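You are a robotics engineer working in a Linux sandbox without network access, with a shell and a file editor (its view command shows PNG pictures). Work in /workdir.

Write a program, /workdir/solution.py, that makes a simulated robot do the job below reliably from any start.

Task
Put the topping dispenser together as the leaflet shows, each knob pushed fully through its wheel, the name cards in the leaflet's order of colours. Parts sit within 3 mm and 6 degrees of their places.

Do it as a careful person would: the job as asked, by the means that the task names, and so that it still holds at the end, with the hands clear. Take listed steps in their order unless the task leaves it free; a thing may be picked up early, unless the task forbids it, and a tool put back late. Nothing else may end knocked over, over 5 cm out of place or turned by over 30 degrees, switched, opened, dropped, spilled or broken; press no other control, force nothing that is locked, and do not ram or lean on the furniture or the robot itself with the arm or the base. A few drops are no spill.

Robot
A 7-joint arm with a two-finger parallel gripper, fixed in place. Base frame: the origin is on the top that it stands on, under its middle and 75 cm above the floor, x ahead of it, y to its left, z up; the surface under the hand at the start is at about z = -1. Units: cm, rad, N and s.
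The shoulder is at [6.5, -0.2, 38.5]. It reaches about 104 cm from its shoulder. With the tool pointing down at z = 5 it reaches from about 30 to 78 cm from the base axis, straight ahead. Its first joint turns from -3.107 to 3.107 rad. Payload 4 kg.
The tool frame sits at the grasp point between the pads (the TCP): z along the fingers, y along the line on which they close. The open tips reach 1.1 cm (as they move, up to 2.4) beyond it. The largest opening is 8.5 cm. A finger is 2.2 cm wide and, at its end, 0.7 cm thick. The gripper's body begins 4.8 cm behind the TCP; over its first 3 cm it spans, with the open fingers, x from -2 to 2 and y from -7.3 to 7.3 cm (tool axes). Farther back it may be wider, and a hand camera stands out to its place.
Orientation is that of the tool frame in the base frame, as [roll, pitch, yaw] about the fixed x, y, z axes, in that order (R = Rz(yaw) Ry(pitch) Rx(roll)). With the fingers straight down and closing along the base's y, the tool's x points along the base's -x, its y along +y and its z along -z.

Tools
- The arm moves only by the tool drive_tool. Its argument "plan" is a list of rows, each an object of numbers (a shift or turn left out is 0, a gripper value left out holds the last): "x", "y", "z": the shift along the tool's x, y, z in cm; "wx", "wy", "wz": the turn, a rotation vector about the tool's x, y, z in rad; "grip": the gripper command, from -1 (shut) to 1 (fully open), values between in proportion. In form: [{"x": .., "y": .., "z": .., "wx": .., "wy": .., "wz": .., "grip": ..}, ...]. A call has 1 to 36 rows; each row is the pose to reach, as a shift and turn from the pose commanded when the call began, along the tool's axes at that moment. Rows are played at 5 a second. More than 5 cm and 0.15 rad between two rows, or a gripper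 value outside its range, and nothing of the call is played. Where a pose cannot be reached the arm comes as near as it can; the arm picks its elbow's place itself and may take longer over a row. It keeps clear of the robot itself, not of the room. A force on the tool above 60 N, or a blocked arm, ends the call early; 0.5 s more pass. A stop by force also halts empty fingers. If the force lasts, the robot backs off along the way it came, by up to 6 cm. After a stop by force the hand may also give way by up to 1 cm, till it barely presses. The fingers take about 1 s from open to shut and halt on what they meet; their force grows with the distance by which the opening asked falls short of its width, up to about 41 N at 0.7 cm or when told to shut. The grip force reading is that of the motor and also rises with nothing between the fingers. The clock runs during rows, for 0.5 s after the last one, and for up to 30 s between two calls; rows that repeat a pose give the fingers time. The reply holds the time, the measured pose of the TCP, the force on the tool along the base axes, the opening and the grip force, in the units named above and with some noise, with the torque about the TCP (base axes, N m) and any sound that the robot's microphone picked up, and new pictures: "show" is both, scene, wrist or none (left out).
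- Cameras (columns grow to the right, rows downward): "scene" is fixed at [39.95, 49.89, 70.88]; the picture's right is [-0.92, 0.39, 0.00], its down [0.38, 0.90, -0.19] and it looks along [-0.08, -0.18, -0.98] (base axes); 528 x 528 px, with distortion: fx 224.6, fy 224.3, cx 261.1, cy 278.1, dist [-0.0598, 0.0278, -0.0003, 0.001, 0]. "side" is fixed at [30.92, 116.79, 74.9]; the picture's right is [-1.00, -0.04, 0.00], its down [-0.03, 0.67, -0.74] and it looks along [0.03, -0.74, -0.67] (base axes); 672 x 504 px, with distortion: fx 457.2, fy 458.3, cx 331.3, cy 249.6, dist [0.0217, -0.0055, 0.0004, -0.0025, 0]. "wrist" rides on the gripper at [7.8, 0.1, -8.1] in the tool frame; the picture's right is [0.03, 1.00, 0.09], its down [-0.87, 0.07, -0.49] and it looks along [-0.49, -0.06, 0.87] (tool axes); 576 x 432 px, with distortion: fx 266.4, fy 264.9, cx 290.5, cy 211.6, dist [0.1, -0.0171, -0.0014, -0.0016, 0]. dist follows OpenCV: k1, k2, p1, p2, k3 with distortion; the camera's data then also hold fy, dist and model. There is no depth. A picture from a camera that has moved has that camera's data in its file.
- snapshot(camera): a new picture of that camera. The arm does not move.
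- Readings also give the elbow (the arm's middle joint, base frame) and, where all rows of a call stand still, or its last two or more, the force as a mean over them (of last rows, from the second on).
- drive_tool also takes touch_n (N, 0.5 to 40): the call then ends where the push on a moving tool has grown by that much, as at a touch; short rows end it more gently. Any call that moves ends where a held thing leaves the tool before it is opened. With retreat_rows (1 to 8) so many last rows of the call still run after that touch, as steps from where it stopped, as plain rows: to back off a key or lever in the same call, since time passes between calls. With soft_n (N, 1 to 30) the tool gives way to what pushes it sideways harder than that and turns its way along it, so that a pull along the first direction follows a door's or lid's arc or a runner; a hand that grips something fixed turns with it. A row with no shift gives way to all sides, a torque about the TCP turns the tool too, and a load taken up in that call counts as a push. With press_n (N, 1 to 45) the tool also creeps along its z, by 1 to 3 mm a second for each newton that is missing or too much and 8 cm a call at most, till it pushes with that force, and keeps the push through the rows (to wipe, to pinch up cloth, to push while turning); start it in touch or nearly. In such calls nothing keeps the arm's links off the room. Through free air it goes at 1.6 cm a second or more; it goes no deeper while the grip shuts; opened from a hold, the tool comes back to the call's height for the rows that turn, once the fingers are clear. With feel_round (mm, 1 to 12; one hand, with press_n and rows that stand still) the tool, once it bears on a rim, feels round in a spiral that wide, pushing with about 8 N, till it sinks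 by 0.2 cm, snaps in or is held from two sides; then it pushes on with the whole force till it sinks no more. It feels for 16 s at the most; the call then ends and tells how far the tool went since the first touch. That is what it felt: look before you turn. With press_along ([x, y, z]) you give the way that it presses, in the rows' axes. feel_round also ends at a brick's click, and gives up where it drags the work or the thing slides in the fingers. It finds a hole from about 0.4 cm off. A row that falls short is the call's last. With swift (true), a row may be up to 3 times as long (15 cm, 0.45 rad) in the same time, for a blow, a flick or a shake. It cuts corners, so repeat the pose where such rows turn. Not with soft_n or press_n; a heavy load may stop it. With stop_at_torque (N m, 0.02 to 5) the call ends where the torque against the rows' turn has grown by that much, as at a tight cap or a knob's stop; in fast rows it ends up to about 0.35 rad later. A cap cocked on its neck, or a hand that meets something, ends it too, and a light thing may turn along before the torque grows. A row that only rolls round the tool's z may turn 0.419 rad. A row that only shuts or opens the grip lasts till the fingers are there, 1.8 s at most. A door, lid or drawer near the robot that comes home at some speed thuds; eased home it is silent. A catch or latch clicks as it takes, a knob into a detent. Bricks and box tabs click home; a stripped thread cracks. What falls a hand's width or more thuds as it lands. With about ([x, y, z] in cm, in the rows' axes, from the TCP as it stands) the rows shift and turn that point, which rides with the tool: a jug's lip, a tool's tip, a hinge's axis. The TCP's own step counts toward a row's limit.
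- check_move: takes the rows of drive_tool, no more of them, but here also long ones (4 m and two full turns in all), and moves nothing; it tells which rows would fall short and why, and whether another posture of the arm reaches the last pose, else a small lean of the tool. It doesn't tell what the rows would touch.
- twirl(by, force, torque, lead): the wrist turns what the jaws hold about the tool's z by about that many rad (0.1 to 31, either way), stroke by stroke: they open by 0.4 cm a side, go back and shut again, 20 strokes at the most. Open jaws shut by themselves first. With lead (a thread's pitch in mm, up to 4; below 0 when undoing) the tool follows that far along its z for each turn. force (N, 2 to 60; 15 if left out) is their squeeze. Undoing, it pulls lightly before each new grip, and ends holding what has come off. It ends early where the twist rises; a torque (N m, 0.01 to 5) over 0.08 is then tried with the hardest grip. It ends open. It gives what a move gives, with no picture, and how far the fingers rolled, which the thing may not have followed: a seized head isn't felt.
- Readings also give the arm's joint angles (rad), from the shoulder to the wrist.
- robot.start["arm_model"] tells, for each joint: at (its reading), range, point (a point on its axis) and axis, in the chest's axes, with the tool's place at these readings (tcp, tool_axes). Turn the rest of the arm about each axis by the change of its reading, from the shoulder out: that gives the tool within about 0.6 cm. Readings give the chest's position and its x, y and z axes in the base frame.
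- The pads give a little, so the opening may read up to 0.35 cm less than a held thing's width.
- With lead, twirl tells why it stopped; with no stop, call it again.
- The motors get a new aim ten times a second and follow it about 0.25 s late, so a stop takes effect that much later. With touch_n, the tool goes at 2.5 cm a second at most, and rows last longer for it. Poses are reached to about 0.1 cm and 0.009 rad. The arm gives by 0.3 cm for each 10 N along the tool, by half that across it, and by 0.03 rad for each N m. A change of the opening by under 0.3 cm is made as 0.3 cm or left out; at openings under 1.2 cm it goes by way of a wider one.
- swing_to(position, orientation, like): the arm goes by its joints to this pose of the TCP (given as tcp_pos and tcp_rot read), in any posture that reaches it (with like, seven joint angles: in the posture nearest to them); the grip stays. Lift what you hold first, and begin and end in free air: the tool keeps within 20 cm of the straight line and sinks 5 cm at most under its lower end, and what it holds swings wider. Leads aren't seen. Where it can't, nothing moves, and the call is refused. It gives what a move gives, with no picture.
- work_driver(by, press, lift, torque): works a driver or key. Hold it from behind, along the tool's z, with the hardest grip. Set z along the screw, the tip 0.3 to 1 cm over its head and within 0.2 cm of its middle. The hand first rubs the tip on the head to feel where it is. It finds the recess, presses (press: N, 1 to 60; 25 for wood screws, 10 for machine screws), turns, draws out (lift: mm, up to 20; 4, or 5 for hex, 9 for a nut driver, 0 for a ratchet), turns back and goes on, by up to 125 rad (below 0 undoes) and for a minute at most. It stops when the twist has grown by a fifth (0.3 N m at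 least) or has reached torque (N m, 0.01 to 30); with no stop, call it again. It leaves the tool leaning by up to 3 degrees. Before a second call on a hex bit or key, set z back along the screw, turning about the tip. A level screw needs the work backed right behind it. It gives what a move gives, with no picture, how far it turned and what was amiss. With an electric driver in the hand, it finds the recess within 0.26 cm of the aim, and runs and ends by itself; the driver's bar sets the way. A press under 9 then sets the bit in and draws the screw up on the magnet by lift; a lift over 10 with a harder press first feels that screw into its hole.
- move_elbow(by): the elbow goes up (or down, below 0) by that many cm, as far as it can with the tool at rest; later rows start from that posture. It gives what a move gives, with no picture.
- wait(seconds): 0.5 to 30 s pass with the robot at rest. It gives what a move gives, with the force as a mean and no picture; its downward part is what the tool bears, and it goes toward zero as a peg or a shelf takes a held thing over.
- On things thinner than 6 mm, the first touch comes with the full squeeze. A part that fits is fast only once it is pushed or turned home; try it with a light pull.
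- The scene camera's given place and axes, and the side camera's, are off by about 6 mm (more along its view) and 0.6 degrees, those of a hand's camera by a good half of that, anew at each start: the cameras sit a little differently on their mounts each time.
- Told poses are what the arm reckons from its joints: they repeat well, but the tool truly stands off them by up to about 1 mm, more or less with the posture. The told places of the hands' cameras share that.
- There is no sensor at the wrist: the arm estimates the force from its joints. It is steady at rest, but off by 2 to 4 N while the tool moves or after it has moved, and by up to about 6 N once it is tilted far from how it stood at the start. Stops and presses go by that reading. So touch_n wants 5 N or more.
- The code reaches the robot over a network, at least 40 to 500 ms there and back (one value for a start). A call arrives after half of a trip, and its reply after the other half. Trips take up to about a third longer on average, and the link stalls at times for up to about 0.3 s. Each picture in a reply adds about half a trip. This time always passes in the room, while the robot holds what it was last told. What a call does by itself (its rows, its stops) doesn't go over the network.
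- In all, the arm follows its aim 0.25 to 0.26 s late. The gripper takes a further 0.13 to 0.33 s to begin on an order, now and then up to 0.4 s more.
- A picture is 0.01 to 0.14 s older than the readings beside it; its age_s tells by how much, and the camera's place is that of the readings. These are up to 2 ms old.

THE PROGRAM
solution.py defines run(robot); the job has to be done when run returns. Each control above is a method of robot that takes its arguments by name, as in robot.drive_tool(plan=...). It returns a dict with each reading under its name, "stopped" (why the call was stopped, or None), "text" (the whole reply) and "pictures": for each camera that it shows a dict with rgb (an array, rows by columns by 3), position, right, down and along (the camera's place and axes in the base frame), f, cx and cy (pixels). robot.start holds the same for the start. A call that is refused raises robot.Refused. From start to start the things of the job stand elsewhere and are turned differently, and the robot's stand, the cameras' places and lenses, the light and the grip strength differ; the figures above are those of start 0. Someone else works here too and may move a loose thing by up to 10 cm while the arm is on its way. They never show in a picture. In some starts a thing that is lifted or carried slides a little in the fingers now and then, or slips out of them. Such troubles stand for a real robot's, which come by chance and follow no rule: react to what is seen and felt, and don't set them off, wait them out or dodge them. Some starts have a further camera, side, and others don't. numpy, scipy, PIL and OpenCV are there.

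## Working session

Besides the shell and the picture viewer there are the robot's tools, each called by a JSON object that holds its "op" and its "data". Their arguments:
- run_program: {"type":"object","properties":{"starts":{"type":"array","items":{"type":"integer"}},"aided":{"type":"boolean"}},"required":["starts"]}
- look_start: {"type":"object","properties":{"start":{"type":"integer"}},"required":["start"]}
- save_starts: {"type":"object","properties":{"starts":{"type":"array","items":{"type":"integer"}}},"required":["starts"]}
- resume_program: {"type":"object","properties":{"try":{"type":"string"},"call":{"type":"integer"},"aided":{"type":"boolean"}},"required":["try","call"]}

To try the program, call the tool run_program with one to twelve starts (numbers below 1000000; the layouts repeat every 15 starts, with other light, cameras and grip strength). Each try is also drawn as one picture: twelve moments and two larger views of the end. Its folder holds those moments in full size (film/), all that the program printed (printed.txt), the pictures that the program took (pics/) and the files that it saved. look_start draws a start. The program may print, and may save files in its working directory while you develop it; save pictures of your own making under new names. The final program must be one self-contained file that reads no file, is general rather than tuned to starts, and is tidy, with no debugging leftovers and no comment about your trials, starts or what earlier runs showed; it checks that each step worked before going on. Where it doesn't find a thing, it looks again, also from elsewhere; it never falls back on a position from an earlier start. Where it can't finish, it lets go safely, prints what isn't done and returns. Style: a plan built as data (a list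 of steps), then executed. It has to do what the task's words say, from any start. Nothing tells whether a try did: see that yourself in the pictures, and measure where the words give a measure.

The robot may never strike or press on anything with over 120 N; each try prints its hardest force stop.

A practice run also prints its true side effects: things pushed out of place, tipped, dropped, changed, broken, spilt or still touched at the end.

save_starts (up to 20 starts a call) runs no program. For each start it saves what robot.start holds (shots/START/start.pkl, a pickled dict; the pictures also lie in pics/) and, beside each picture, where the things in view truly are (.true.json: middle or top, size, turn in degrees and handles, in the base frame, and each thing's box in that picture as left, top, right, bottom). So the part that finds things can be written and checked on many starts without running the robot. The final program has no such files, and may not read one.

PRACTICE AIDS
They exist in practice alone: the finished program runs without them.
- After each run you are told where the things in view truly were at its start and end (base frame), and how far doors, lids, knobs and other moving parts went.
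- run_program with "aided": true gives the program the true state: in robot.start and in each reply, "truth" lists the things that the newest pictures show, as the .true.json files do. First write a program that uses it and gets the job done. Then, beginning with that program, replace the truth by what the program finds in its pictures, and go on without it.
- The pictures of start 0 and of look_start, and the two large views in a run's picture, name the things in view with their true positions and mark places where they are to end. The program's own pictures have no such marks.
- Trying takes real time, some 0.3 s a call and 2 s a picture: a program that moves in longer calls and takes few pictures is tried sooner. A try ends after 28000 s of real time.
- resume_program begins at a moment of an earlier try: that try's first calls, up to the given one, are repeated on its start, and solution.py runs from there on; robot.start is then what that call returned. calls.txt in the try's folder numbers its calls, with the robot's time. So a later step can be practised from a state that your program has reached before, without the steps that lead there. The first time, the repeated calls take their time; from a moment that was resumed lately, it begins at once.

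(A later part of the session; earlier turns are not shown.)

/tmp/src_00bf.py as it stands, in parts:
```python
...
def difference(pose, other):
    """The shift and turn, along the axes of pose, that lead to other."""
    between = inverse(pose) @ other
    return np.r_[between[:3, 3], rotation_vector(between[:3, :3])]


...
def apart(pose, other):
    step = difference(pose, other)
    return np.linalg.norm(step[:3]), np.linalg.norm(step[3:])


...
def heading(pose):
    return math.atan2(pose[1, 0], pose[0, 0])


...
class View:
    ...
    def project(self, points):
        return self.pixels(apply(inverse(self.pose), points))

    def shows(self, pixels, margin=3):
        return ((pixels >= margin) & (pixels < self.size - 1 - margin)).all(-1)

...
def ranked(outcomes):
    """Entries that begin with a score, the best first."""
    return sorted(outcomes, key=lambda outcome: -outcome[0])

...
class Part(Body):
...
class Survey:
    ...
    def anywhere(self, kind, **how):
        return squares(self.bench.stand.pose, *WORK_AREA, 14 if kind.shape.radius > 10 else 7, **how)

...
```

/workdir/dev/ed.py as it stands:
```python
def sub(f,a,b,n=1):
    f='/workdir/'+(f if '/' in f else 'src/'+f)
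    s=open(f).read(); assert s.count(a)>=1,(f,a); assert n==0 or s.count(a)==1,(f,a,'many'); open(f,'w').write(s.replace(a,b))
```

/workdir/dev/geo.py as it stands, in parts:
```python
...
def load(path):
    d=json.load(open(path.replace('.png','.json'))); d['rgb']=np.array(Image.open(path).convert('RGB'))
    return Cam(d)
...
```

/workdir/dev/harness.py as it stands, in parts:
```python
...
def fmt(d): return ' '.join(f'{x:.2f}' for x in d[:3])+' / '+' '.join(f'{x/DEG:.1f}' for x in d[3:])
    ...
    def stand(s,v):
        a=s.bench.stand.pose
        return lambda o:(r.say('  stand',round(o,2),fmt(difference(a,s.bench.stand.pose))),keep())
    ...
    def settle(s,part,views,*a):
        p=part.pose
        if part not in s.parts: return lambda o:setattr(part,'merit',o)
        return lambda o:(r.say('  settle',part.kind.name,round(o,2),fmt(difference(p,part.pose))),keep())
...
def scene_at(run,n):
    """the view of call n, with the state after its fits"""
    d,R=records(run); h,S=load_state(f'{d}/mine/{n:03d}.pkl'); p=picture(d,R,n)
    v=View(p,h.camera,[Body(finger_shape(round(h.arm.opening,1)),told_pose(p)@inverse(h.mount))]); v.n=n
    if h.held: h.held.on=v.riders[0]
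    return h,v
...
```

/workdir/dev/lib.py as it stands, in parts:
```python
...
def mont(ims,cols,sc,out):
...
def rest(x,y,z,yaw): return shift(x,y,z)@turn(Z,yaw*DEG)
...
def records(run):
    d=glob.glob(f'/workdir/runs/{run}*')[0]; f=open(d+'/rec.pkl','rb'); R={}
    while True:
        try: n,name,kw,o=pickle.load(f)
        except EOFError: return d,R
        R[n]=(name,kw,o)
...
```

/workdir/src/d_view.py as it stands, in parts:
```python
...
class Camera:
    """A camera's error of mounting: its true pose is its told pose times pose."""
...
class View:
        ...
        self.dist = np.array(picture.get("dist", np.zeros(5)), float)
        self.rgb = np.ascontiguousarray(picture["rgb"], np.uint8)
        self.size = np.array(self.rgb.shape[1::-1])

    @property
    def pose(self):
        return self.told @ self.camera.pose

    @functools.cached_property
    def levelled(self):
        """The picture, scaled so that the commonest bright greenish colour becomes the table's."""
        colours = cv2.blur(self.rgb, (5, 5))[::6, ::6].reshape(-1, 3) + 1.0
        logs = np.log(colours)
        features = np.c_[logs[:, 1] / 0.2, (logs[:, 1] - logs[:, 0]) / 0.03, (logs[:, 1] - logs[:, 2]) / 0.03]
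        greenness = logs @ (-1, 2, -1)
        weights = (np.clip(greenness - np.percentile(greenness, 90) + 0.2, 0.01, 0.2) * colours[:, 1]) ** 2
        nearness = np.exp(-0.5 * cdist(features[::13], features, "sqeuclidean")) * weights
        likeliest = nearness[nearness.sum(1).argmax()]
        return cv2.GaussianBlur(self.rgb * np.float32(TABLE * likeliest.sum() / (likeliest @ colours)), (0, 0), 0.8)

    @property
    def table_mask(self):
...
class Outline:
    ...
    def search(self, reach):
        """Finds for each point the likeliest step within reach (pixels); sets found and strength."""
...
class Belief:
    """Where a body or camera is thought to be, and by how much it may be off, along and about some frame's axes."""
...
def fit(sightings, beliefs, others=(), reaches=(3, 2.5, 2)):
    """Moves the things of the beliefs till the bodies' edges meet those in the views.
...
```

```bash
cd /workdir; cat src/g_bench.py
```

```text
# ----------------------------------------------------------------------------------------------
# What is known to be on the table
# ----------------------------------------------------------------------------------------------

class Part(Body):
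    def __init__(self, kind, pose):
        super().__init__(kind.shape, pose)
        self.kind, self.bay = kind, None

    @property
    def middle(self):
        return apply(self.place, self.kind.hull.middle)

    @property
    def corners(self):
        return apply(self.place, self.kind.hull.corners)


class Room:
    """The hulls that the hand and what it holds have to keep clear of."""

    def __init__(self, parts, floor):
        self.floor, self.hulls = floor, [part.kind.hull for part in parts]
        self.inverses = [inverse(part.place) for part in parts]
        self.margins = [part.kind.margin if part.on is None or part.kind in (HOPPER, LID) else 0.0 for part in parts]
        self.middles = np.array([apply(part.place, part.kind.hull.middle) for part in parts])
        self.radii = np.array([hull.radius for hull in self.hulls]) + self.margins
        self.tall = [k for k, part in enumerate(parts) if part.kind is not ROBOT and part.corners[:, 2].max() > 15]

    def gap(self, pose, shape, most=2.0):
        """The least room round a shape at a pose, up to most."""
        most = min((shape.corners @ pose[2, :3]).min() + pose[2, 3] - self.floor, most)
        for k in np.flatnonzero(shape.distance(apply(inverse(pose), self.middles)) - self.radii < most):
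            most = self.hulls[k].gap(shape, self.inverses[k] @ pose, most + self.margins[k]) - self.margins[k]
        return most

    def hand_gap(self, pose, opening, most=2.0):
        """The least room round the hand and the forearm, up to most."""
        forearm = apply(forearm_pose(joints_for(pose)), np.outer(np.linspace(0, FOREARM, 9), Z))
        for k in self.tall:
            most = min(self.hulls[k].distance(apply(self.inverses[k], forearm)).min() - 6, most)
        return self.gap(pose, hand_shape(round(opening, 1)), most)


@dataclass
class Region:
    """Where a search looks: in squares round some spots."""
    spots: np.ndarray
    slide: float  # half the side of a square
    rests: list = None  # how the thing lies there, if not as it usually does on the table
    ground: list = ()
    slacks: tuple = ((0.1, 0),)  # pairs of how far its height may be off and by how many degrees it may lean


def squares(pose, x, y, slide, **more):
    """The region that covers a stretch of the table, given in the frame of a pose."""
    ticks = 2 * slide * np.arange(-8, 9)
    spots = pose[:3, 3] + np.array(list(itertools.product(ticks, ticks, [0])))
    low, high = np.transpose([span(x), span(y)]) + [[-0.7 * slide], [0.7 * slide]]
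    local = apply(inverse(pose), spots)[:, :2]
    return Region(spots[((local > low) & (local < high)).all(1)], slide, **more)


class Bench:
    """The things on the table, as the pictures have shown them."""

    SURE = 0.45

    def __init__(self):
        self.parts, self.stand, self.table = [Part(ROBOT, np.eye(4))], None, -1.0
        self.headroom = 0.0  # kept over the table for things that haven't been found yet
        self.spots = np.zeros((0, 3))  # points of the table on which only things of the job have been seen
        self.foreign = np.zeros((0, 3))  # points that are taken by other things, off the table or unseen

    def add(self, part, bay=None):
        """Takes note of a part: loose, or fitted in a bay, with its frame turned as its seat's."""
        self.parts.append(part)
        if bay is not None:
            part.pose = part.pose @ nearest_twin(part.kind, part.place, self.seat(part.kind, bay))
            part.ride(self.stand)
            part.bay = bay

    def without(self, parts):
        other = copy.copy(self)
        other.parts = [part for part in self.parts if part not in parts]
        return other

    def built_up(self):
        """The bench as it will be when the lids are on."""
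        later = self.without([part for part in self.parts if part.kind in STACK])
        for kind, bay in itertools.product(STACK, BAYS):
            later.add(Part(kind, later.seat(kind, bay)), bay)
        return later

    def of(self, kind):
        return [part for part in self.parts if part.kind is kind]

    def loose(self, kind):
        return [part for part in self.of(kind) if part.on is None]

    def strays(self):
        """The loose parts that may be laid elsewhere on the table."""
        return [part for kind in (LID, CHUTE, WHEEL, HOPPER) for part in self.loose(kind)]

    def missing(self, kind):
        return kind.count - len(self.of(kind))

    def fitted(self, kind, bay):
        return next((part for part in self.of(kind) if part.bay == bay), None)

    def host(self, kind, bay):
        return self.stand if kind.host is STAND else self.fitted(kind.host, bay)

    def seat(self, kind, bay):
        """Where a part of a kind belongs in a bay."""
        return self.host(kind, bay).place @ shift(bay * PITCH if kind.host is STAND else 0) @ frame(kind.seat)

    def far_bays_first(self, kind):
        """The bays in the order in which no part of a kind has to be carried over one that is in already."""
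        side = sum(apply(inverse(self.stand.pose), part.middle)[0] for part in self.loose(kind))
        return sorted(BAYS, key=lambda bay: bay * side)

    def off_seat(self, part):
        return difference(self.seat(part.kind, part.bay), part.place)

    def seated(self, part):
        off = self.off_seat(part)
        leaning = np.linalg.norm(off[3:] * (1, part.kind not in (WHEEL, KNOB), 1))
        return off[:3] @ part.kind.outward < 0.24 and np.linalg.norm(off[:3]) < 0.35 and leaning < 4.5 * DEG

    def reseat(self, part, off=(0,) * 6):
        """Takes a fitted part to be off its seat by a shift and turn."""
        part.pose = inverse(self.stand.pose) @ nudged(self.seat(part.kind, part.bay), off)

    def snug(self, part):
        """Brings the pose of a part that sits in its place within the play that it has there."""
        play = np.r_[0.11, 0.11, 0.03, np.array([0.25, 0.25, 2]) * DEG]
        self.reseat(part, np.clip(self.off_seat(part), -play, play))

    def room(self, *leave_out):
        return Room([part for part in self.parts if part not in leave_out], self.table + self.headroom)

    def clutter_height(self, poses):
        """The top of the tallest loose part that someone may have moved under some tool poses."""
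        way = np.array(poses)[:, :2, 3]
        return max([self.table + self.headroom] + [part.corners[:, 2].max() for part in self.parts if part.kind.host
                                                   and part.on is None and cdist(way, part.corners[:, :2]).min() < 16])

    def under(self, points):
        """Whether the table lies under all of some points."""
        return cdist(points[:, :2], self.spots[:, :2]).min(1).max() < 2

    def inland(self, point):
        """A level shift that leads from a point away from the table's edge; the nearer that is, the longer."""
        offsets = (self.spots - point) * (1, 1, 0)
        near = offsets[np.linalg.norm(offsets, axis=1) < 22]
        return 1.4 * near.sum(0) / (len(near) + 1)

    def level(self):
        """Sets the stand level, and takes the table's height from it."""
        self.stand.pose = frame(self.stand.pose[:3, 3]) @ turn(Z, heading(self.stand.pose))
        self.table = self.stand.pose[2, 3]

    def tiles(self, x, y, size):
        """The middles of squares that cover a stretch of the table, given in the stand's frame."""
        ticks = [np.linspace(low + size / 2, high - size / 2, math.ceil((high - low) / size)) for low, high in (x, y)]
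        return apply(self.stand.pose, [(a, b, 0) for k, a in enumerate(ticks[0]) for b in ticks[1][::(-1) ** k]])

    def best_views(self, views, middle, radius, count):
        """The views that show a patch nearest, steepest and least hidden."""
        def badness(view):
            sight = view.pose[:3, 3] - middle
            return np.linalg.norm(sight) / min(unit(sight)[2], 0.9) ** 3 * (6 - 5 * view.share_seen(patch, screens))

        patch = middle + np.c_[np.vstack([polygon(radius, 10), polygon(radius / 2, 5)]), np.zeros(15)]
        screens = [part for part in self.parts if part.kind in (ROBOT, STAND, LEAFLET)]
        return sorted((view for view in views if view.shows(view.project(middle))), key=badness)[:count]

    def settle(self, part, views, height=0.1, lookalikes=(np.eye(4),), wobble=0.0):
        """Fits a loose part to some views, starting from each of some turns. Returns how well it agrees."""
        def belief(cm, degrees):
            return Belief(part, (cm, cm, height), (wobble, wobble, degrees), frame(part.middle))

        wobble = max(wobble, part.kind.wobble)
        start, guesses, outcomes = part.pose, [], [(0.0, part.pose)]
        for lookalike in lookalikes:
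            part.pose = start @ lookalike
            guesses.append((seek(views, belief(0.5, min(30 / part.shape.radius, 10)), self.parts), part.pose))
        for share, part.pose in ranked(guesses)[:2]:
            if share > 0.35:
                seek(views, belief(0.25, 15 / part.shape.radius), self.parts, 8)
                outcomes.append((fit([(view, part) for view in views], [belief(0.5, 5)], self.parts), part.pose))
        agreement, part.pose = ranked(outcomes)[0]
        return agreement

    def tumble(self, part, views):
        """Fits a loose part to some views in whatever attitude, near where it is. Returns how well it agrees."""
        middle, outcomes = part.kind.hull.middle, []
        guesses = [(0, frame(part.middle, axes) @ frame(-middle)) for axes in Rotation.random(200, 0).as_matrix()]
        for keep, cm, degrees, reach in ((40, (0.4, 0.4, 0.8), 9, 20), (12, 0.4, 7, 14), (4, 0.3, 5, 14)):
            for k, (_, part.pose) in enumerate(guesses):
                guesses[k] = seek(views, Belief(part, cm, degrees, frame(part.middle)), self.parts, reach), part.pose
            guesses = ranked(guesses)[:keep]
        for _, part.pose in guesses:
            outcomes.append((self.settle(part, views, 0.3, part.kind.lookalikes, 3), part.pose))
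        agreement, part.pose = ranked(outcomes)[0]
        return agreement

    @staticmethod
    def by_the_robot(points):
        """Which points are in or on the robot's foot, where no part can be."""
        return ROBOT.hull.distance(np.minimum(points, (math.inf, math.inf, 9))) < 2.5

    def overlaps(self, part):
        if self.by_the_robot(part.middle[None])[0]:
            return True
        return any(np.linalg.norm(other.middle - part.middle) < 2.2
                   or other.kind.hull.distance(apply(inverse(other.place), [part.middle]))[0] < 0
                   for other in self.parts if other is not part and other.kind is not TRAY)

    def matched(self, kind, views, region):
        """Parts of a kind that may lie in a region, the likeliest first, each after its likeness and agreement."""
        sign, slide, candidates, distinct = kind.sign or kind.shape, region.slide, [], []
        for spot, rest in itertools.product(region.spots, region.rests or kind.rests[:1]):
            body = Body(sign, moved(rest, (*(spot - apply(rest, sign.middle))[:2], self.table)))
            for view in self.best_views(views, apply(body.pose, sign.middle), 0.7 * (slide + sign.radius), kind.glances):
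                candidates += matches(view, body, distinct_yaws(kind, rest), slide, self.parts, region.ground)
        for likeness, pose in ranked(candidates):
            if len(distinct) < 100 and not self.overlaps(Part(kind, pose)) and \
                    all(cm > 0.7 or rad > 0.2 for cm, rad in (apart(pose, other) for _, other in distinct)):
                distinct.append((likeness, pose))
        for likeness, pose in distinct:
            nearest = self.best_views(views, apply(pose, sign.middle), sign.radius, 3) or views[:1]
            closer = matches(nearest[0], Body(sign, pose), np.arange(-1, 2) * kind.yaws.step * DEG, max(slide / 4, 1.5),
                             self.parts, region.ground)
            likeness, pose = ranked(closer or [(likeness, pose)])[0]
            for height, wobble in region.slacks:
                part = Part(kind, pose)
                agreement = self.settle(part, nearest, height, kind.lookalikes, wobble) - 0.06 * bool(wobble)
                yield likeness, agreement - 0.12 * (cdist([part.middle[:2]], self.foreign[:, :2]) < 1.5).any(), part

    def search(self, kind, views, region, count=1, least=0.48):
        """Looks for things of a kind in a region, and adds up to count of them."""
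        def add_better_than(need):
            for _, agreement, part in ranked(found):
                if len(added) < count and agreement > need and part not in added and not self.overlaps(part):
                    added.append(part)
                    self.parts.append(part)
            return added

        found, added = [], []
        for likeness, agreement, part in self.matched(kind, views, region) if count else ():
            found.append((agreement ** 2 * likeness, agreement, part))
            if len(found) >= 5 + 4 * count and len(add_better_than(max(least, 0.6))) == count:
                break
        return add_better_than(least)

    def sighted(self, kind, sighting, views, middles):
        """Parts of a kind in any attitude where its colours show near some middles, each after its agreement."""
        top = max(part.corners[:, 2].max() for part in self.parts if part.kind not in (ROBOT, LEAFLET))
        spots = sighting.spots((*middles.min(0)[:2] - 9, self.table), (*middles.max(0)[:2] + 9, top + 4))
        for spot in spots[(cdist(spots[:, :2], self.spots[:, :2]) < 5).any(1) & ~self.by_the_robot(spots)][:4]:
            nearest = self.best_views(views, spot, 3, 4)
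            for pose in sighting.poses(nearest, spot, self.table) if nearest else ():
                part = Part(kind, pose)
                yield self.settle(part, nearest, 0.3, wobble=5) - 0.06, part

    def leads(self, kind, views, regions, hints=()):
        """Pairs of a merit and a part that may be a lost one: in some regions, above them, or as one of some hints."""
        def nearest(part):
            return self.best_views(views, part.middle, 3, 4)

        def cover(part):
            return sighting.cover(nearest(part), part.pose[:3, :3], part.pose[:3, 3]) if sighting else 0.14

        def plausible(part, air):
            return (len(nearest(part)) > 1 and not self.overlaps(part)
                    and Room(self.parts, self.table).gap(part.pose, kind.hull, 3) < air)

        sighting = kind not in (CATCHER, HOPPER, TRAY) and Sighting(kind.shape, views, self.parts)
        found = [(self.settle(part, nearest(part), 0.3, wobble=3) - 0.06, part) for part in hints if nearest(part)]
        for region in regions:
            for k, (_, agreement, part) in enumerate(self.matched(kind, views, region)):
                found.append((agreement, part))
                if k - len(region.spots) > (8 if ranked(found)[0][0] > 0.66 else 55):
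                    break
        if sighting:
            found += self.sighted(kind, sighting, views, np.vstack([region.spots for region in regions]))
        found = [lead for lead in ranked(found) if plausible(lead[1], 2.0)]
        if found and found[0][0] < 0.6 and kind.shape.radius < 10:
            part = Part(kind, max(found, key=lambda lead: 0.2 * lead[0] + cover(lead[1]))[1].pose)
            found.append((self.tumble(part, nearest(part)) - 0.06, part))
        return ranked((score + min(cover(part), 0.3) / 2, part) for score, part in found if plausible(part, 0.8))


def distinct_yaws(kind, rest):
    """The kind's yaws, without those at which it would look as at an earlier one."""
    repeats = [rotation_vector((rest @ twin @ inverse(rest))[:3, :3]) for twin in kind.twins]
    period = min([abs(w[2]) for w in repeats if abs(w[2]) > 0.1 and math.hypot(*w[:2]) < 0.01] + [2 * math.pi])
    return [yaw * DEG for yaw in kind.yaws if yaw * DEG < period - 0.01]
```

```bash
cd /workdir/dev; python - <<'E'
from harness import *
d,R=records('042_start51'); ims=[]
c=np.array([50.8,-8.2,0])
for f in sorted(glob.glob(d+'/mine/[0-9]*.pkl'))[:60]:
    n=int(f.split('/')[-1][:-4]); h,v=scene_at('042_start51',n); p=v.project(c[None])
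    if v.shows(p,70)[0]:
        im=v.rgb.copy(); cv2.putText(im,str(n),(5,20),0,0.6,(255,0,255),2); ims.append(im)
print(len(ims),os.listdir(d+'/pics')[:5])
ims=ims[::max(len(ims)//5,1)][:5]
for f in sorted(glob.glob(d+'/pics/000_scene.png')): ims.append(np.array(Image.open(f).convert('RGB'))[48:480])
mont(ims,3,0.8,'a.png')
E
```

```text
29 ['024_wrist.json', '1404_wrist.json', '516_wrist.png', '136_wrist.png', '1219_wrist.json']
```

View /workdir/v/a.png

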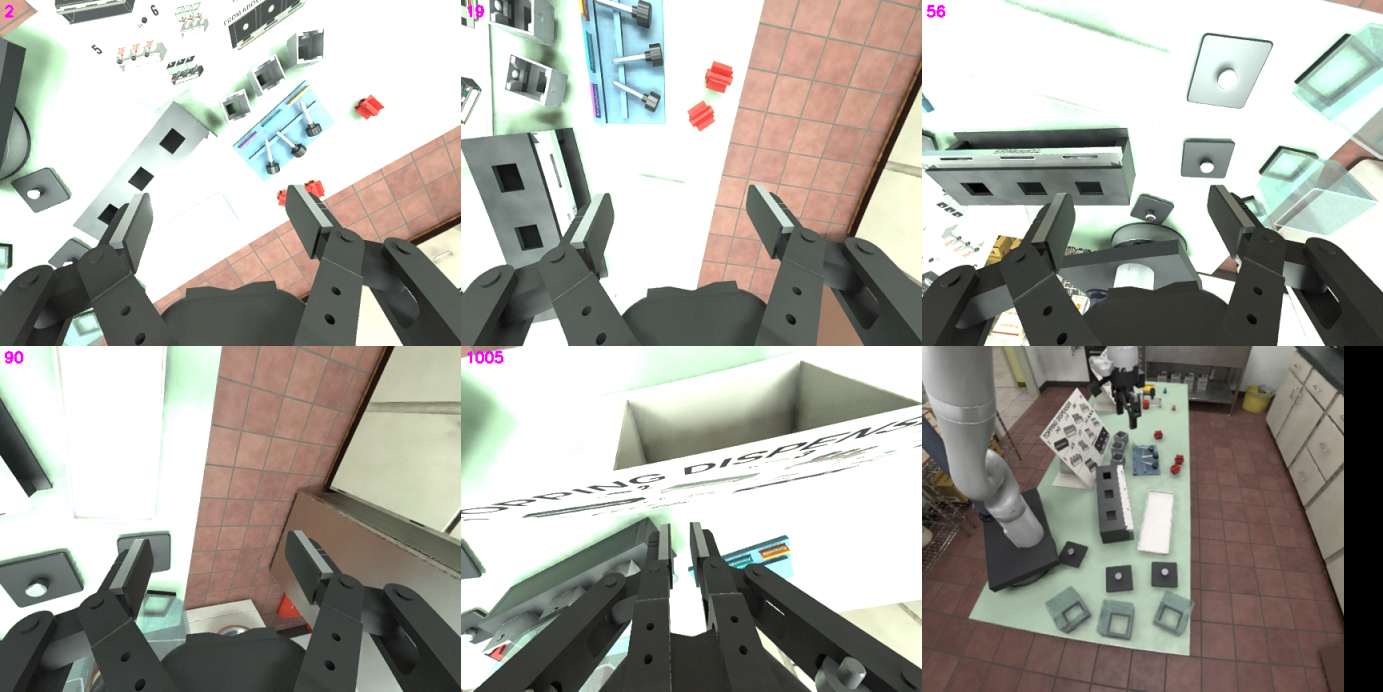

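```bash
cd /workdir; sed -n '/^class View/,/^def seek/p' src/d_view.py
```

```text
class View:
    def __init__(self, picture, camera, riders=()):
        self.told, self.camera, self.riders = told_pose(picture), camera, list(riders)
        self.focal = np.array([picture["f"], picture.get("fy", picture["f"])])
        self.centre = np.array([picture["cx"], picture["cy"]])
        self.dist = np.array(picture.get("dist", np.zeros(5)), float)
        self.rgb = np.ascontiguousarray(picture["rgb"], np.uint8)
        self.size = np.array(self.rgb.shape[1::-1])

    @property
    def pose(self):
        return self.told @ self.camera.pose

    def levelled(self):
        """The picture, scaled so that the commonest bright greenish colour becomes the table's."""
        colours = cv2.blur(self.rgb, (5, 5))[::6, ::6].reshape(-1, 3) + 1.0
        logs = np.log(colours)
        features = np.c_[logs[:, 1] / 0.2, (logs[:, 1] - logs[:, 0]) / 0.03, (logs[:, 1] - logs[:, 2]) / 0.03]
        greenness = logs @ (-1, 2, -1)
        weights = (np.clip(greenness - np.percentile(greenness, 90) + 0.2, 0.01, 0.2) * colours[:, 1]) ** 2
        nearness = np.exp(-0.5 * cdist(features[::13], features, "sqeuclidean")) * weights
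        likeliest = nearness[nearness.sum(1).argmax()]
        return cv2.GaussianBlur(self.rgb * np.float32(TABLE * likeliest.sum() / (likeliest @ colours)), (0, 0), 0.8)

    @property
    def table_mask(self):
        """Where the picture is even and has the table's tint."""
        colours, window = cv2.blur(self.levelled, (3, 3)), np.ones((7, 7), np.uint8)
        spread = cv2.morphologyEx(np.log(colours[..., 1] + 0.05), cv2.MORPH_GRADIENT, window)
        return np.uint8((np.linalg.norm(tint(colours) - tint(TABLE), axis=2) < 0.06) & (spread < 0.12)
                        & (colours[..., 1] > 0.35))

    def pixels(self, local):
        """Where points given in the camera's frame show; far outside if they don't."""
        depth = np.maximum(local[..., 2], 1e-3)
        x, y = local[..., 0] / depth, local[..., 1] / depth
        r2 = x * x + y * y
        k1, k2, p1, p2, k3 = self.dist
        gain = 1 + r2 * (k1 + r2 * (k2 + r2 * k3))
        bent = np.stack([x * gain + 2 * p1 * x * y + p2 * (r2 + 2 * x * x),
                         y * gain + p1 * (r2 + 2 * y * y) + 2 * p2 * x * y], -1)
        return np.where((r2 < 2.6)[..., None], bent * self.focal + self.centre, -1000.0)

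    def project(self, points):
        return self.pixels(apply(inverse(self.pose), points))

    def shows(self, pixels, margin=3):
        return ((pixels >= margin) & (pixels < self.size - 1 - margin)).all(-1)

    def trace(self, rays, bodies):
        """The range, expected colour and finish of what lies along rays (base frame)."""
        eye = self.pose[:3, 3]
        ranges, veils, colours = np.full(len(rays), 1e3), np.full(len(rays), 1e3), np.tile(TABLE, (len(rays), 1))
        finishes = np.full(len(rays), NOTHING)
        for body in bodies:
            pose, shape = body.place, body.shape
            towards = apply(pose, shape.middle) - eye
            near = np.flatnonzero(towards @ towards - np.maximum(rays @ towards, 0) ** 2 < shape.radius ** 2)
            if len(near):
                reach, piece, plane, veil = shape.cast(apply(inverse(pose), eye), rays[near] @ pose[:3, :3],
                                                       upright=pose[2, 2] > 0.5)
                first = reach < ranges[near]
                light = 0.55 + 0.45 * np.clip(plane[first, :3] @ pose[2, :3], 0, 1)
                light[plane[first] @ (*shape.middle, 1) > 1] *= shape.gloom
                hit, piece = near[first], piece[first]
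                ranges[hit], finishes[hit] = reach[first], shape.finishes[piece]
                colours[hit] = shape.colours[piece] * light[:, None]
                veils[near] = np.minimum(veils[near], veil)
        tinted = veils < ranges
        colours[tinted] = 0.4 * colours[tinted] + 0.6 * TINT
        return ranges, colours, np.where(tinted & (finishes == NOTHING), CLEAR, finishes)

    def astride(self, local, offsets, bodies):
        """Traces rays that pass either side of points in the camera's frame, by some offsets in pixels."""
        across = np.c_[offsets, np.zeros(len(local))] * local[:, 2:] / self.focal[0]
        rays = unit(np.vstack([local + across, local - across])) @ self.pose[:3, :3].T
        return [np.stack(np.split(part, 2)) for part in self.trace(rays, bodies)]

    def share_seen(self, points, bodies=()):
        """The share of some points that are in the picture and not hidden."""
        sight = points - self.pose[:3, 3]
        ranges = self.trace(unit(sight), [*bodies, *self.riders])[0]
        return np.mean(self.shows(self.project(points)) & (ranges > np.linalg.norm(sight, axis=1) - 1))

    def expect(self, points, bodies):
        """The colour and finish that should show in line with a grid of points."""
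        _, colours, finishes = self.trace(unit(points.reshape(-1, 3) - self.pose[:3, 3]), bodies)
        return colours.reshape(points.shape).astype(np.float32), finishes.reshape(points.shape[:-1])


def sample(image, pixels):
    pixels = pixels.astype(np.float32)
    return cv2.remap(image, pixels[..., 0], pixels[..., 1], cv2.INTER_LINEAR, borderMode=cv2.BORDER_REPLICATE)


def hue(colours):
    return colours - colours.mean(-1, keepdims=True)


def tint(colours):
    """The part of a colour that shade doesn't change."""
    return hue(np.log(colours + 0.05))


def vivid(colours):
    """Colours with their hue stressed, since shade changes it less than brightness."""
    return colours + 1.5 * hue(colours)


def matches(view, body, yaws, slide, others, ground):
    """Turns a body about the vertical and slides it by up to slide cm; returns the best (score, pose) pairs.

    ground: the bodies on which it lies, if not on the table.
    """
    cell = max(0.28, body.shape.radius / 24)
    rim, room = round(1.0 / cell), math.ceil(slide / cell)
    ticks = np.arange(-room - rim - int(body.shape.radius / cell), room + rim + int(body.shape.radius / cell) + 1) * cell
    middle = apply(body.place, body.shape.middle)
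    points = middle + np.stack([*np.meshgrid(ticks, ticks), np.zeros((len(ticks),) * 2)], -1)
    pixels = view.project(points)
    known, finishes = view.expect(points, list(others) + view.riders)
    seen = vivid(sample(view.levelled, pixels) - known)
    seen[(finishes == VAGUE) | ~view.shows(pixels)] = 0
    seen += np.random.default_rng(0).normal(0, 0.03, seen.shape).astype(np.float32)
    best, best_yaw = np.zeros((2 * room + 1,) * 2, np.float32), np.zeros((2 * room + 1,) * 2)
    inner = points[room:-room, room:-room]
    background = view.expect(inner, ground)[0]
    for yaw in yaws:
        trial = Body(body.shape, frame(middle) @ turn(Z, yaw) @ moved(body.place, -middle))
        colours = view.expect(inner, [trial, *ground])[0] - background
        if not colours.any():
            continue
        mask = cv2.dilate(np.uint8(colours.any(2)), np.ones((2 * rim + 1,) * 2, np.uint8))
        left, top, width, height = cv2.boundingRect(mask)
        cut = np.s_[top:top + height, left:left + width]
        score = cv2.matchTemplate(seen[top:top + height + 2 * room, left:left + width + 2 * room],
                                  vivid(cv2.GaussianBlur(colours, (0, 0), 0.7))[cut], cv2.TM_CCOEFF_NORMED,
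                                  mask=mask[cut])
        best_yaw[score > best] = yaw
        best = np.fmax(best, score)
    peaks = np.argwhere((best == cv2.dilate(best, np.ones((9, 9), np.uint8))) & (best > 0.3))
    return [(float(best[row, column]), frame(middle + ((column - room) * cell, (row - room) * cell, 0))
             @ turn(Z, best_yaw[row, column]) @ moved(body.place, -middle)) for row, column in peaks]


def contrast(colours, others):
    """How far colours are apart, with shade counting for little."""
    ratios = np.log((colours + 0.05) / (others + 0.05))
    shade = ratios.mean(-1)
    return np.hypot(np.linalg.norm(hue(ratios), axis=-1), 0.6 * (shade - shade.clip(-0.6, 0.2)))


def faded(colours):
    """Colours as they come out in a levelled picture."""
    return (colours - 0.25 * hue(colours)) * (0.96, 1.03, 0.99)


class Sighting:
    """Where some views show the colours of a shape, and no known thing accounts for them."""

    CELL, HALF = 0.006, np.array([175, 135])  # a grid of rays, through the plane at a depth of 1

    def __init__(self, shape, views, others):
        self.shape, self.random = shape, np.random.default_rng(0)
        self.points, self.normals, colours = self.shape.surface(150)
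        self.colours, paints = np.unique(colours, axis=0, return_inverse=True)
        self.paints, self.main = paints.ravel(), np.bincount(paints.ravel()).argmax()
        self.charts = {view: self.chart(view, others) for view in views}

    def chart(self, view, others):
        """For each ray how far it is free, and how much more its colour is each of the shape's than the expected."""
        local = np.insert(np.dstack(np.meshgrid(*(self.CELL * np.arange(-n, n + 1) for n in self.HALF))), 2, 1, axis=2)
        rays, pixels = unit(local.reshape(-1, 3)) @ view.pose[:3, :3].T, view.pixels(local)
        ranges, expected, finishes = view.trace(rays, others + view.riders)
        seen = sample(view.levelled, pixels).reshape(-1, 3)
        ranges[~view.shows(pixels).ravel() | (rays[:, 2] > -0.5)] = 0
        faces = (expected.sum(1) * (finishes != NOTHING) * (ranges > 0)).round(2)
        for face in np.unique(faces[faces > 0]):
            expected[faces == face] = np.median(seen[faces == face], 0)
        new, unlike = 1.25 * contrast(seen, expected)[:, None], contrast(seen[:, None], faded(self.colours))
        merits = np.clip(2.5 * (new - unlike) / (new + unlike + 0.08), -1, 1)
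        if len(self.shape.pieces) == 1:  # it has no gaps, whatever is printed on it
            merits = ndimage.grey_closing(merits.reshape(*local.shape[:2], 1), (9, 9, 1)).reshape(-1, 1)
        return ranges, merits

    def merits(self, view, points, paints):
        """How much some points look like some of the colours in a view, from -1 to 1; 0 where they are hidden."""
        (ranges, merits), local = self.charts[view], apply(inverse(view.pose), points)
        cells = np.rint(local[..., :2] / np.maximum(local[..., 2:], 1e-3) / self.CELL).clip(-self.HALF, self.HALF)
        rays = ((cells + self.HALF) @ (1, 2 * self.HALF[0] + 1)).astype(int)
        return merits[rays, paints] * (np.linalg.norm(local, axis=-1) < ranges[rays] + 0.3)

    def spots(self, low, high):
        """The points in a box round which the views agree on the main colour, the clearest first."""
        def vote(points):
            merits = np.array([self.merits(view, points, self.main) for view in self.charts])
            return np.minimum(merits, 2 * merits).sum(0).clip(0) / (merits != 0).sum(0).clip(2.8)

        grid = np.stack(np.meshgrid(*(np.arange(a, b, 0.6, np.float32) for a, b in zip(low, high))), -1)
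        votes = np.float32([vote(slab) for slab in grid])
        blobs = np.subtract(*(ndimage.gaussian_filter(votes, blur, mode="constant") for blur in (1.7, 5)))
        peaks = (blobs == ndimage.maximum_filter(blobs, 7)) & (blobs > 0.02)
        return grid[peaks][np.argsort(-blobs[peaks])]

    def cover(self, views, axes, places):
        """How much of its own colours the shape covers in some views, less other colours, at one pose or many."""
        points, normals = (vectors @ axes.swapaxes(-1, -2) for vectors in (self.points, self.normals))
        return sum((self.merits(view, points + places[..., None, :], self.paints)
                    * np.abs(normals @ unit(places - view.pose[:3, 3])[..., None])[..., 0]).mean(-1) / len(views)
                   for view in views)

    def poses(self, views, spot, floor):
        """The poses of the shape at a spot and above a floor, in any attitude, that cover most."""
        middle = self.points[self.paints == self.main].mean(0)
        axes, places = Rotation.random(800, self.random).as_matrix()[:, None], np.tile(spot, (800, 1, 1))
        for keep, scale in ((30, 0.6), (16, 0.5), (10, 0.3), (6, 0.2), (6, 0.1), (4, 0)):
            depths = (axes[..., 2, :] @ (middle - self.shape.corners).T).max(-1)
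            places[..., 2] = np.maximum(places[..., 2], floor + depths)
            scores = self.cover(views, axes, places - axes @ middle)
            families = np.argsort(-scores.max(1))[:keep]
            axes, places = (values[families, scores[families].argmax(1), None] for values in (axes, places))
            steps = scale * DRAWS[:80] @ orthonormal(self.random.normal(size=(6, 6)))
            axes, places = Rotation.from_rotvec(0.4 * steps[:, 3:]).as_matrix() @ axes, places + steps[:, :3]
        return [frame(place, attitude) @ frame(-middle) for attitude, place in zip(axes[:, 0], places[:, 0])]


class Outline:
    """The edge points of a body that a view should show, with the colour step expected at each."""

    def __init__(self, view, body, others, most=400):
        self.view, self.body = view, body
        self.points, self.tangents = body.shape.points, body.shape.tangents
        local, pixels, normals = self.locate()
        inside = np.flatnonzero(view.shows(pixels))
        if body not in view.riders:
            inside = inside[(view.astride(local[inside], 6 * normals[inside], view.riders)[2] == NOTHING).all(0)]
        local, scene = local[inside], [body] + [other for other in [*others, *view.riders] if other is not body]
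        ranges, colours, finishes = view.astride(local, 0.6 * normals[inside], scene)
        step = colours[0] - colours[1]
        size, shiny = np.linalg.norm(vivid(step), axis=1), (finishes == SHINY).any(0)
        behind, vague = ranges - 0.988 * np.linalg.norm(local, axis=1), finishes == VAGUE
        faint = (size > 0.1) & (size < 0.3) & (finishes == NOTHING).any(0) & ~shiny  # counts along broad faces only
        beside = view.astride(local[faint], 0.6 * view.focal[0] * normals[inside][faint] / local[faint, 2:], scene)[1]
        faint[faint] = (beside == colours[:, faint]).all((0, 2))
        shiny |= faint
        keep = np.flatnonzero((behind > np.where(vague, 3, -0.05)).all(0) & (size > np.where(shiny, 0.1, 0.2)))
        if len(keep) > most:
            keep = keep[np.linspace(0, len(keep) - 1, most).astype(int)]
        self.points, self.tangents, self.found = (rows[inside[keep]] for rows in (self.points, self.tangents, pixels))
        # Either side of an edge may be the brighter one on metal, on glass and between strong colours.
        self.step, self.tint_step = unit(step)[keep], (tint(colours[0]) - tint(colours[1]))[keep]
        self.coloured = np.linalg.norm(self.tint_step, axis=1) > 0.28
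        glassy = (finishes.min(0, initial=VAGUE) == NOTHING) & (finishes.max(0, initial=NOTHING) == CLEAR)
        self.either_way = (shiny & (size < 0.7) | glassy | vague.any(0))[keep] | self.coloured

    def locate(self):
        to_camera = inverse(self.view.pose) @ self.body.place
        local = apply(to_camera, self.points)
        pixels = self.view.pixels(local)
        along = unit(self.view.pixels(local + 0.01 * self.tangents @ to_camera[:3, :3].T) - pixels)
        return local, pixels, along[:, ::-1] * (1, -1)

    def profiles(self, reach):
        """The colours across each point, every half pixel, and how well they step as expected."""
        _, pixels, normals = self.locate()
        spots = pixels[:, None] + np.arange(-reach - 3, reach + 3.01, 0.5)[:, None] * normals[:, None]
        colours = sum(sample(self.view.rgb, spots + slide * normals[:, None, ::-1] * (1, -1)).astype(np.float32)
                      for slide in (-1, 0, 1)) / 3
        slope, tinting = (cv2.filter2D(values, -1, np.array([[-1, -3, -3, 0, 3, 3, 1]]) / 12.0)[:, 5:-5]
                          for values in (colours, tint(colours / 255)))
        slope = np.where(self.either_way[:, None], np.linalg.norm(slope, axis=2) - 1.5,
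                         np.einsum("nkc,nc->nk", slope, self.step))
        share = np.einsum("nkc,nc->nk", tinting, self.tint_step) / ((self.tint_step ** 2).sum(1, keepdims=True) + 1e-9)
        slope[self.coloured] *= np.clip(share[self.coloured] / 0.1, 0, 1)
        before, here, after = slope[:, :-2], slope[:, 1:-1], slope[:, 2:]
        return colours, np.where((here > before) & (here >= after) & (here > 3), here, 0)

    def search(self, reach):
        """Finds for each point the likeliest step within reach (pixels); sets found and strength."""
        _, pixels, normals = self.locate()
        colours, steps = self.profiles(reach)
        rows, offsets = np.arange(len(pixels)), np.arange(-reach, reach + 0.01, 0.5)
        best = (np.sqrt(steps) * np.exp(-0.5 * (offsets / (0.7 * reach)) ** 2)).argmax(1)
        self.strength = np.minimum(steps[rows, best] / 12, 1)
        # A lens blurs light itself, so the middle of a step is taken from the squares of the values.
        rises = np.diff(colours[rows[:, None], best[:, None] + np.arange(13)] ** 2, axis=1)
        rises = np.maximum(np.einsum("nkc,nc->nk", rises, unit(rises[:, 3:-3].sum(1))), 1e-6)
        ticks, middle = np.arange(-2.75, 3, 0.5), np.zeros(len(rows))
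        for _ in range(4):
            weights = rises * np.exp(-0.5 * ((ticks - middle[:, None]) / 1.2) ** 2)
            middle = weights @ ticks / weights.sum(1)
        self.found = pixels + np.where(self.strength > 0, offsets[best] + middle, 0)[:, None] * normals

    def residuals(self):
        """Misses in pixels, and their derivatives by the body's pose and by the camera's."""
        local, pixels, normals = self.locate()
        flat = local[:, :2] / local[:, 2:]
        gain = self.view.focal[0] / local[:, 2:] * (1 + 2 * self.view.dist[0] * (flat ** 2).sum(1, keepdims=True))
        by_local = gain * np.c_[normals, -(normals * flat).sum(1)]
        by_point = by_local @ (inverse(self.view.pose) @ self.body.place)[:3, :3]
        return (((self.found - pixels) * normals).sum(1), np.c_[by_point, np.cross(self.points, by_point)],
                -np.c_[by_local, np.cross(local, by_local)])

    def agreement(self):
        """How many points lie on an edge of the picture."""
        self.search(2)
        return float((np.minimum(2 * self.strength, 1) * (np.abs(self.residuals()[0]) < 1.2)).sum())


class Belief:
    """Where a body or camera is thought to be, and by how much it may be off, along and about some frame's axes."""

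    def __init__(self, thing, cm, degrees, about=None):
        self.thing, self.pose = thing, thing.pose
        spread = np.r_[np.broadcast_to(cm, 3), np.broadcast_to(degrees, 3) * DEG]
        self.root = (np.eye(6) if about is None else adjoint(inverse(about) @ thing.pose)) / spread[:, None]


DRAWS = np.vstack([np.zeros(6), np.random.default_rng(0).normal(size=(1500, 6))])


def seek(views, belief, others, reach=14):
```

```bash
cd /workdir/dev; python - <<'E'
from harness import *
d,R=records('042_start51'); V=[]
c=np.array([50.8,-8.2,0])
for n in sorted(int(f.split('/')[-1][:-4]) for f in glob.glob(d+'/mine/[0-9]*.pkl'))[:70]:
    h,v=scene_at('042_start51',n); p=v.project(c[None])
    if v.shows(p,60)[0]: V.append(v)
for v in V: v.camera=h.camera
B=h.bench; print(B.table,heading(B.stand.pose)/DEG)
best=[]
for yaw in range(-12,13,4):
    p=Part(CATCHER,rest(50.8,-8.2,B.table,heading(B.stand.pose)/DEG+yaw)); best.append((B.settle(p,[v for v in V if v.n in (56,90,2)],0.02),p.pose))
a,pose=ranked(best)[0]; print([round(b[0],2) for b in best],pose[:3,3],heading(pose)/DEG)
for v in V:
    p=Part(CATCHER,pose); a=B.settle(p,[v],0.015); print(v.n,round(np.linalg.norm(v.pose[:3,3]-c)),round(a,2),np.round(apart(pose,p.pose)[0],2),end=' | ')
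E
```

```text
-0.1597240276896007 72.45301063133736
[0.0, 0.0, 0.0, 0.0, 0.0, 0.0, 0.0] [50.8  -8.2  -0.16] 60.453010631337364
2 61 0.0 0.0 | 7 51 0.0 0.0 | 9 50 0.0 0.0 | 15 49 0.0 0.0 | 17 43 0.0 0.0 | 19 51 0.0 0.0 | 21 56 0.6 0.24 | 42 43 0.0 0.0 | 44 33 0.54 0.13 | 48 56 0.0 0.0 | 56 37 0.0 0.0 | 58 44 0.0 0.0 | 60 43 0.0 0.0 | 86 48 0.0 0.0 | 88 38 0.0 0.0 | 90 34 0.0 0.0 | 92 42 0.0 0.0 | 94 45 0.0 0.0 | 96 58 0.0 0.0 | 101 65 0.45 0.68 | 103 59 0.0 0.0 | 105 57 0.0 0.0 | 109 78 0.57 0.65 | 114 87 0.0 0.0 | 125 56 0.0 0.0 | 133 37 0.0 0.0 | 135 44 0.42 0.15 | 137 43 0.0 0.0 | 163 48 0.0 0.0 | 165 38 0.0 0.0 | 
```

```bash
cd /workdir; sed -n '/^def seek/,$p' src/d_view.py; sed -n '1,/^class View/p' src/d_view.py | tail -42; grep -A6 "def catcher_shape" src/c_parts.py; cat runs/042_start51/printed.txt | cut -c1-120
```

```text
def seek(views, belief, others, reach=14):
    """Moves a body to the best of many poses drawn from a belief. Returns the share of edge points that it suits."""
    body, rates, merits = belief.thing, [np.zeros((0, 6))], [np.zeros((0, 4 * reach + 1))]
    for outline in (Outline(view, body, others, 300 // len(views)) for view in views):
        if len(outline.points):
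            rates.append(outline.residuals()[1])
            merits.append(np.sqrt(np.minimum(outline.profiles(reach)[1] / 12, 1)))
    spread, best = np.linalg.inv(belief.root), np.zeros(6)
    rates, merits = np.float32(2 * np.vstack(rates) @ spread), np.pad(np.vstack(merits), ((0, 0), (6, 6)))
    for scale, count, slack in ((1.0, 1500, 5), (0.3, 500, 3), (0.1, 200, 3)):
        table = np.float32(np.max([np.roll(merits, k, 1) * (1 - (k / (slack + 1)) ** 2) for k in range(-slack, slack + 1)], 0))
        draws = best + scale * DRAWS[:count]
        columns = np.clip(rates @ np.float32(draws.T) + (2 * reach + 6.5), 0, table.shape[1] - 1).astype(np.int32)
        shares = np.take_along_axis(table, columns, 1).sum(0) / (len(table) + 10)
        best = draws[(shares - 0.004 * (draws ** 2).sum(1)).argmax()]
    body.pose = nudged(body.pose, spread @ best)
    return shares.max()


def fit(sightings, beliefs, others=(), reaches=(3, 2.5, 2)):
    """Moves the things of the beliefs till the bodies' edges meet those in the views.

    sightings: pairs of a view and a body. Returns the share of edge points that agree.
    """
    slots = {id(belief.thing): slice(6 * k, 6 * k + 6) for k, belief in enumerate(beliefs)}
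    outlines = []
    for stage, reach in enumerate(reaches):
        if stage in (0, len(reaches) - 2):
            outlines = [Outline(view, body, others) for view, body in sightings]
            outlines = [outline for outline in outlines if len(outline.points)]
        for outline in outlines:
            outline.search(reach)
        for _ in range(2):
            normal, pull = np.zeros((6 * len(beliefs),) * 2), np.zeros(6 * len(beliefs))
            for belief in beliefs:
                slot, information = slots[id(belief.thing)], belief.root.T @ belief.root
                normal[slot, slot] += information
                pull[slot] += information @ difference(belief.thing.pose, belief.pose)
            for outline in outlines:
                miss, by_body, by_camera = outline.residuals()
                jacobian = np.zeros((len(miss), len(pull)))
                by_carrier = by_body @ adjoint(inverse(outline.body.pose))
                for thing, part in ((outline.body, by_body), (outline.body.on, by_carrier),
                                    (outline.view.camera, by_camera)):
                    if id(thing) in slots:
                        jacobian[:, slots[id(thing)]] = part
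                weight = 0.3 * outline.strength / (1 + (miss / (0.35 * reach)) ** 2)
                normal += jacobian.T @ (jacobian * weight[:, None])
                pull += jacobian.T @ (miss * weight)
            step = np.linalg.solve(normal, pull)
            for belief in beliefs:
                belief.thing.pose = nudged(belief.thing.pose, step[slots[id(belief.thing)]])
    return sum(outline.agreement() for outline in outlines) / (sum(len(outline.points) for outline in outlines) + 10)


def refit(views, belief, others, reach=14):
    """Seeks a body and fits it. Returns the share of edge points that agree."""
    seek(views, belief, others, reach)
    return fit([(view, belief.thing) for view in views], [belief], others)


def ranked(outcomes):
    """Entries that begin with a score, the best first."""
    return sorted(outcomes, key=lambda outcome: -outcome[0])

# ----------------------------------------------------------------------------------------------
# Pictures, and finding shapes in them
# ----------------------------------------------------------------------------------------------

class Camera:
    """A camera's error of mounting: its true pose is its told pose times pose."""

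    def __init__(self):
        self.pose = np.eye(4)


class Body:
    """A shape at a pose, which is given in the frame of what it rides on, else in the base frame."""

    def __init__(self, shape, pose, on=None):
        self.shape, self.pose, self.on = shape, pose, on

    @property
    def place(self):
        return self.pose if self.on is None else self.on.place @ self.pose

    def ride(self, carrier):
        """Stays where it is, but from now on moves with a carrier, or with none."""
        self.pose, self.on = self.place if carrier is None else inverse(carrier.place) @ self.place, carrier


def told_pose(picture):
    return frame(picture["position"], orthonormal(np.array([picture["right"], picture["down"], picture["along"]]).T))


class View:
def catcher_shape():
    sides = [box(14.2, (5.3, 5.6), (0, 1.6), WHITE), box((14.55, 14.85), 4.95, (0, 1.6), WHITE)]
    return Shape([prism(rounded(14.8, 5.55, 0.8), 2, (0, 0.25), WHITE)] + mirrored(sides[:1], Y)
                 + mirrored(sides[1:], X), 0.6)


def chute_shape():
[198] crumb catcher (middle): no grasp brings it there
[309] crumb catcher (middle): it wasn't found
[399] crumb catcher (middle): it wasn't found
[917] hopper (left): no grasp brings it there
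[1023] hopper (left): no grasp brings it there
[1302] crumb catcher (middle): it wasn't found
[1393] crumb catcher (middle): there is no clear way for the hand
[1401] crumb catcher (middle): there is no clear way for the hand
[1409] crumb catcher (middle): there is no clear way for the hand
[1417] crumb catcher (middle): there is no clear way for the hand
Not done: crumb catcher (middle): there is no clear way for the hand.
```

```bash
cd /workdir/dev; python - <<'E'
from ed import sub
sub('d_view.py','''    def pixels(self, local):''','''    @functools.cached_property
    def glare(self):
        """Where the picture is nothing but white all round."""
        return cv2.erode(np.uint8(cv2.blur(self.rgb, (3, 3)).min(2) > 247), np.ones((11, 11), np.uint8))

    def pixels(self, local):''')
sub('d_view.py','''        keep = np.flatnonzero((behind > np.where(vague, 3, -0.05)).all(0) & (size > np.where(shiny, 0.1, 0.2)))
''','''        size[(colours.min((0, 2), initial=1) > 0.45) & (view.glare[tuple(pixels[inside, ::-1].astype(int).T)] > 0)] = 0
        keep = np.flatnonzero((behind > np.where(vague, 3, -0.05)).all(0) & (size > np.where(shiny, 0.1, 0.2)))
''')
E
python - <<'E'
from harness import *
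d,R=records('042_start51'); V=[]
c=np.array([50.8,-8.2,0])
for n in sorted(int(f.split('/')[-1][:-4]) for f in glob.glob(d+'/mine/[0-9]*.pkl'))[:70]:
    h,v=scene_at('042_start51',n); p=v.project(c[None])
    if v.shows(p,60)[0]: V.append(v)
for v in V: v.camera=h.camera
B=h.bench
pic=json.load(open(d+'/pics/000_scene.json')); pic['rgb']=np.array(Image.open(d+'/pics/000_scene.png').convert('RGB')); print([k for k in pic])
sv=View(pic,Camera())
for reaches in ((10,8,5,4),(4,2.5,2)): print(fit([(sv,p) for p in B.parts if p.kind is not ROBOT],[Belief(sv.camera,(0.6,0.6,1.2),0.6)],B.parts,reaches),fmt(difference(np.eye(4),sv.camera.pose)))
t=time.time(); p=B.search(CATCHER,[sv],Survey(h).anywhere(CATCHER)); print(time.time()-t,[(q.pose[:3,3],heading(q.pose)/DEG) for q in p]); pose=p[0].pose; B.parts.remove(p[0])
for v in V:
    p=Part(CATCHER,pose); a=B.settle(p,[v],0.015); print(v.n,round(np.linalg.norm(v.pose[:3,3]-c)),round(a,2),np.round(apart(pose,p.pose)[0],2),end=' | ')
print([(q.pose[:3,3],heading(q.pose)/DEG) for q in B.search(CATCHER,V,Survey(h).anywhere(CATCHER))])
E
```

```text
['position', 'right', 'down', 'along', 'f', 'cx', 'cy', 'fy', 'dist', 'model', 'age_s', 'rgb']
0.7906340880548255 0.14 -0.08 -0.18 / -0.4 0.3 -0.1
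0.7950444174725595 0.10 -0.04 -0.19 / -0.3 0.3 -0.1
4.496556520462036 [(array([50.699, -8.219, -0.139]), 54.13576567424307)]
2 61 0.5 0.35 | 7 51 0.63 0.08 | 9 50 0.73 0.17 | 15 49 0.63 0.05 | 17 43 0.65 0.12 | 19 51 0.66 0.57 | 21 56 0.61 0.33 | 42 43 0.4 0.92 | 44 33 0.6 0.08 | 48 56 0.52 0.12 | 56 37 0.51 0.28 | 58 44 0.54 0.26 | 60 43 0.61 0.32 | 86 48 0.44 0.36 | 88 38 0.6 0.07 | 90 34 0.54 0.27 | 92 42 0.44 0.52 | 94 45 0.54 0.23 | 96 58 0.0 0.0 | 101 65 0.55 0.57 | 103 59 0.81 0.7 | 105 57 0.49 0.54 | 109 78 0.62 0.4 | 114 87 0.0 0.0 | 125 56 0.53 0.5 | 133 37 0.51 0.21 | 135 44 0.59 0.24 | 137 43 0.64 0.31 | 163 48 0.0 0.0 | 165 38 0.59 0.08 | [(array([91.567, 37.564, -0.062]), 55.34801807398809)]
```

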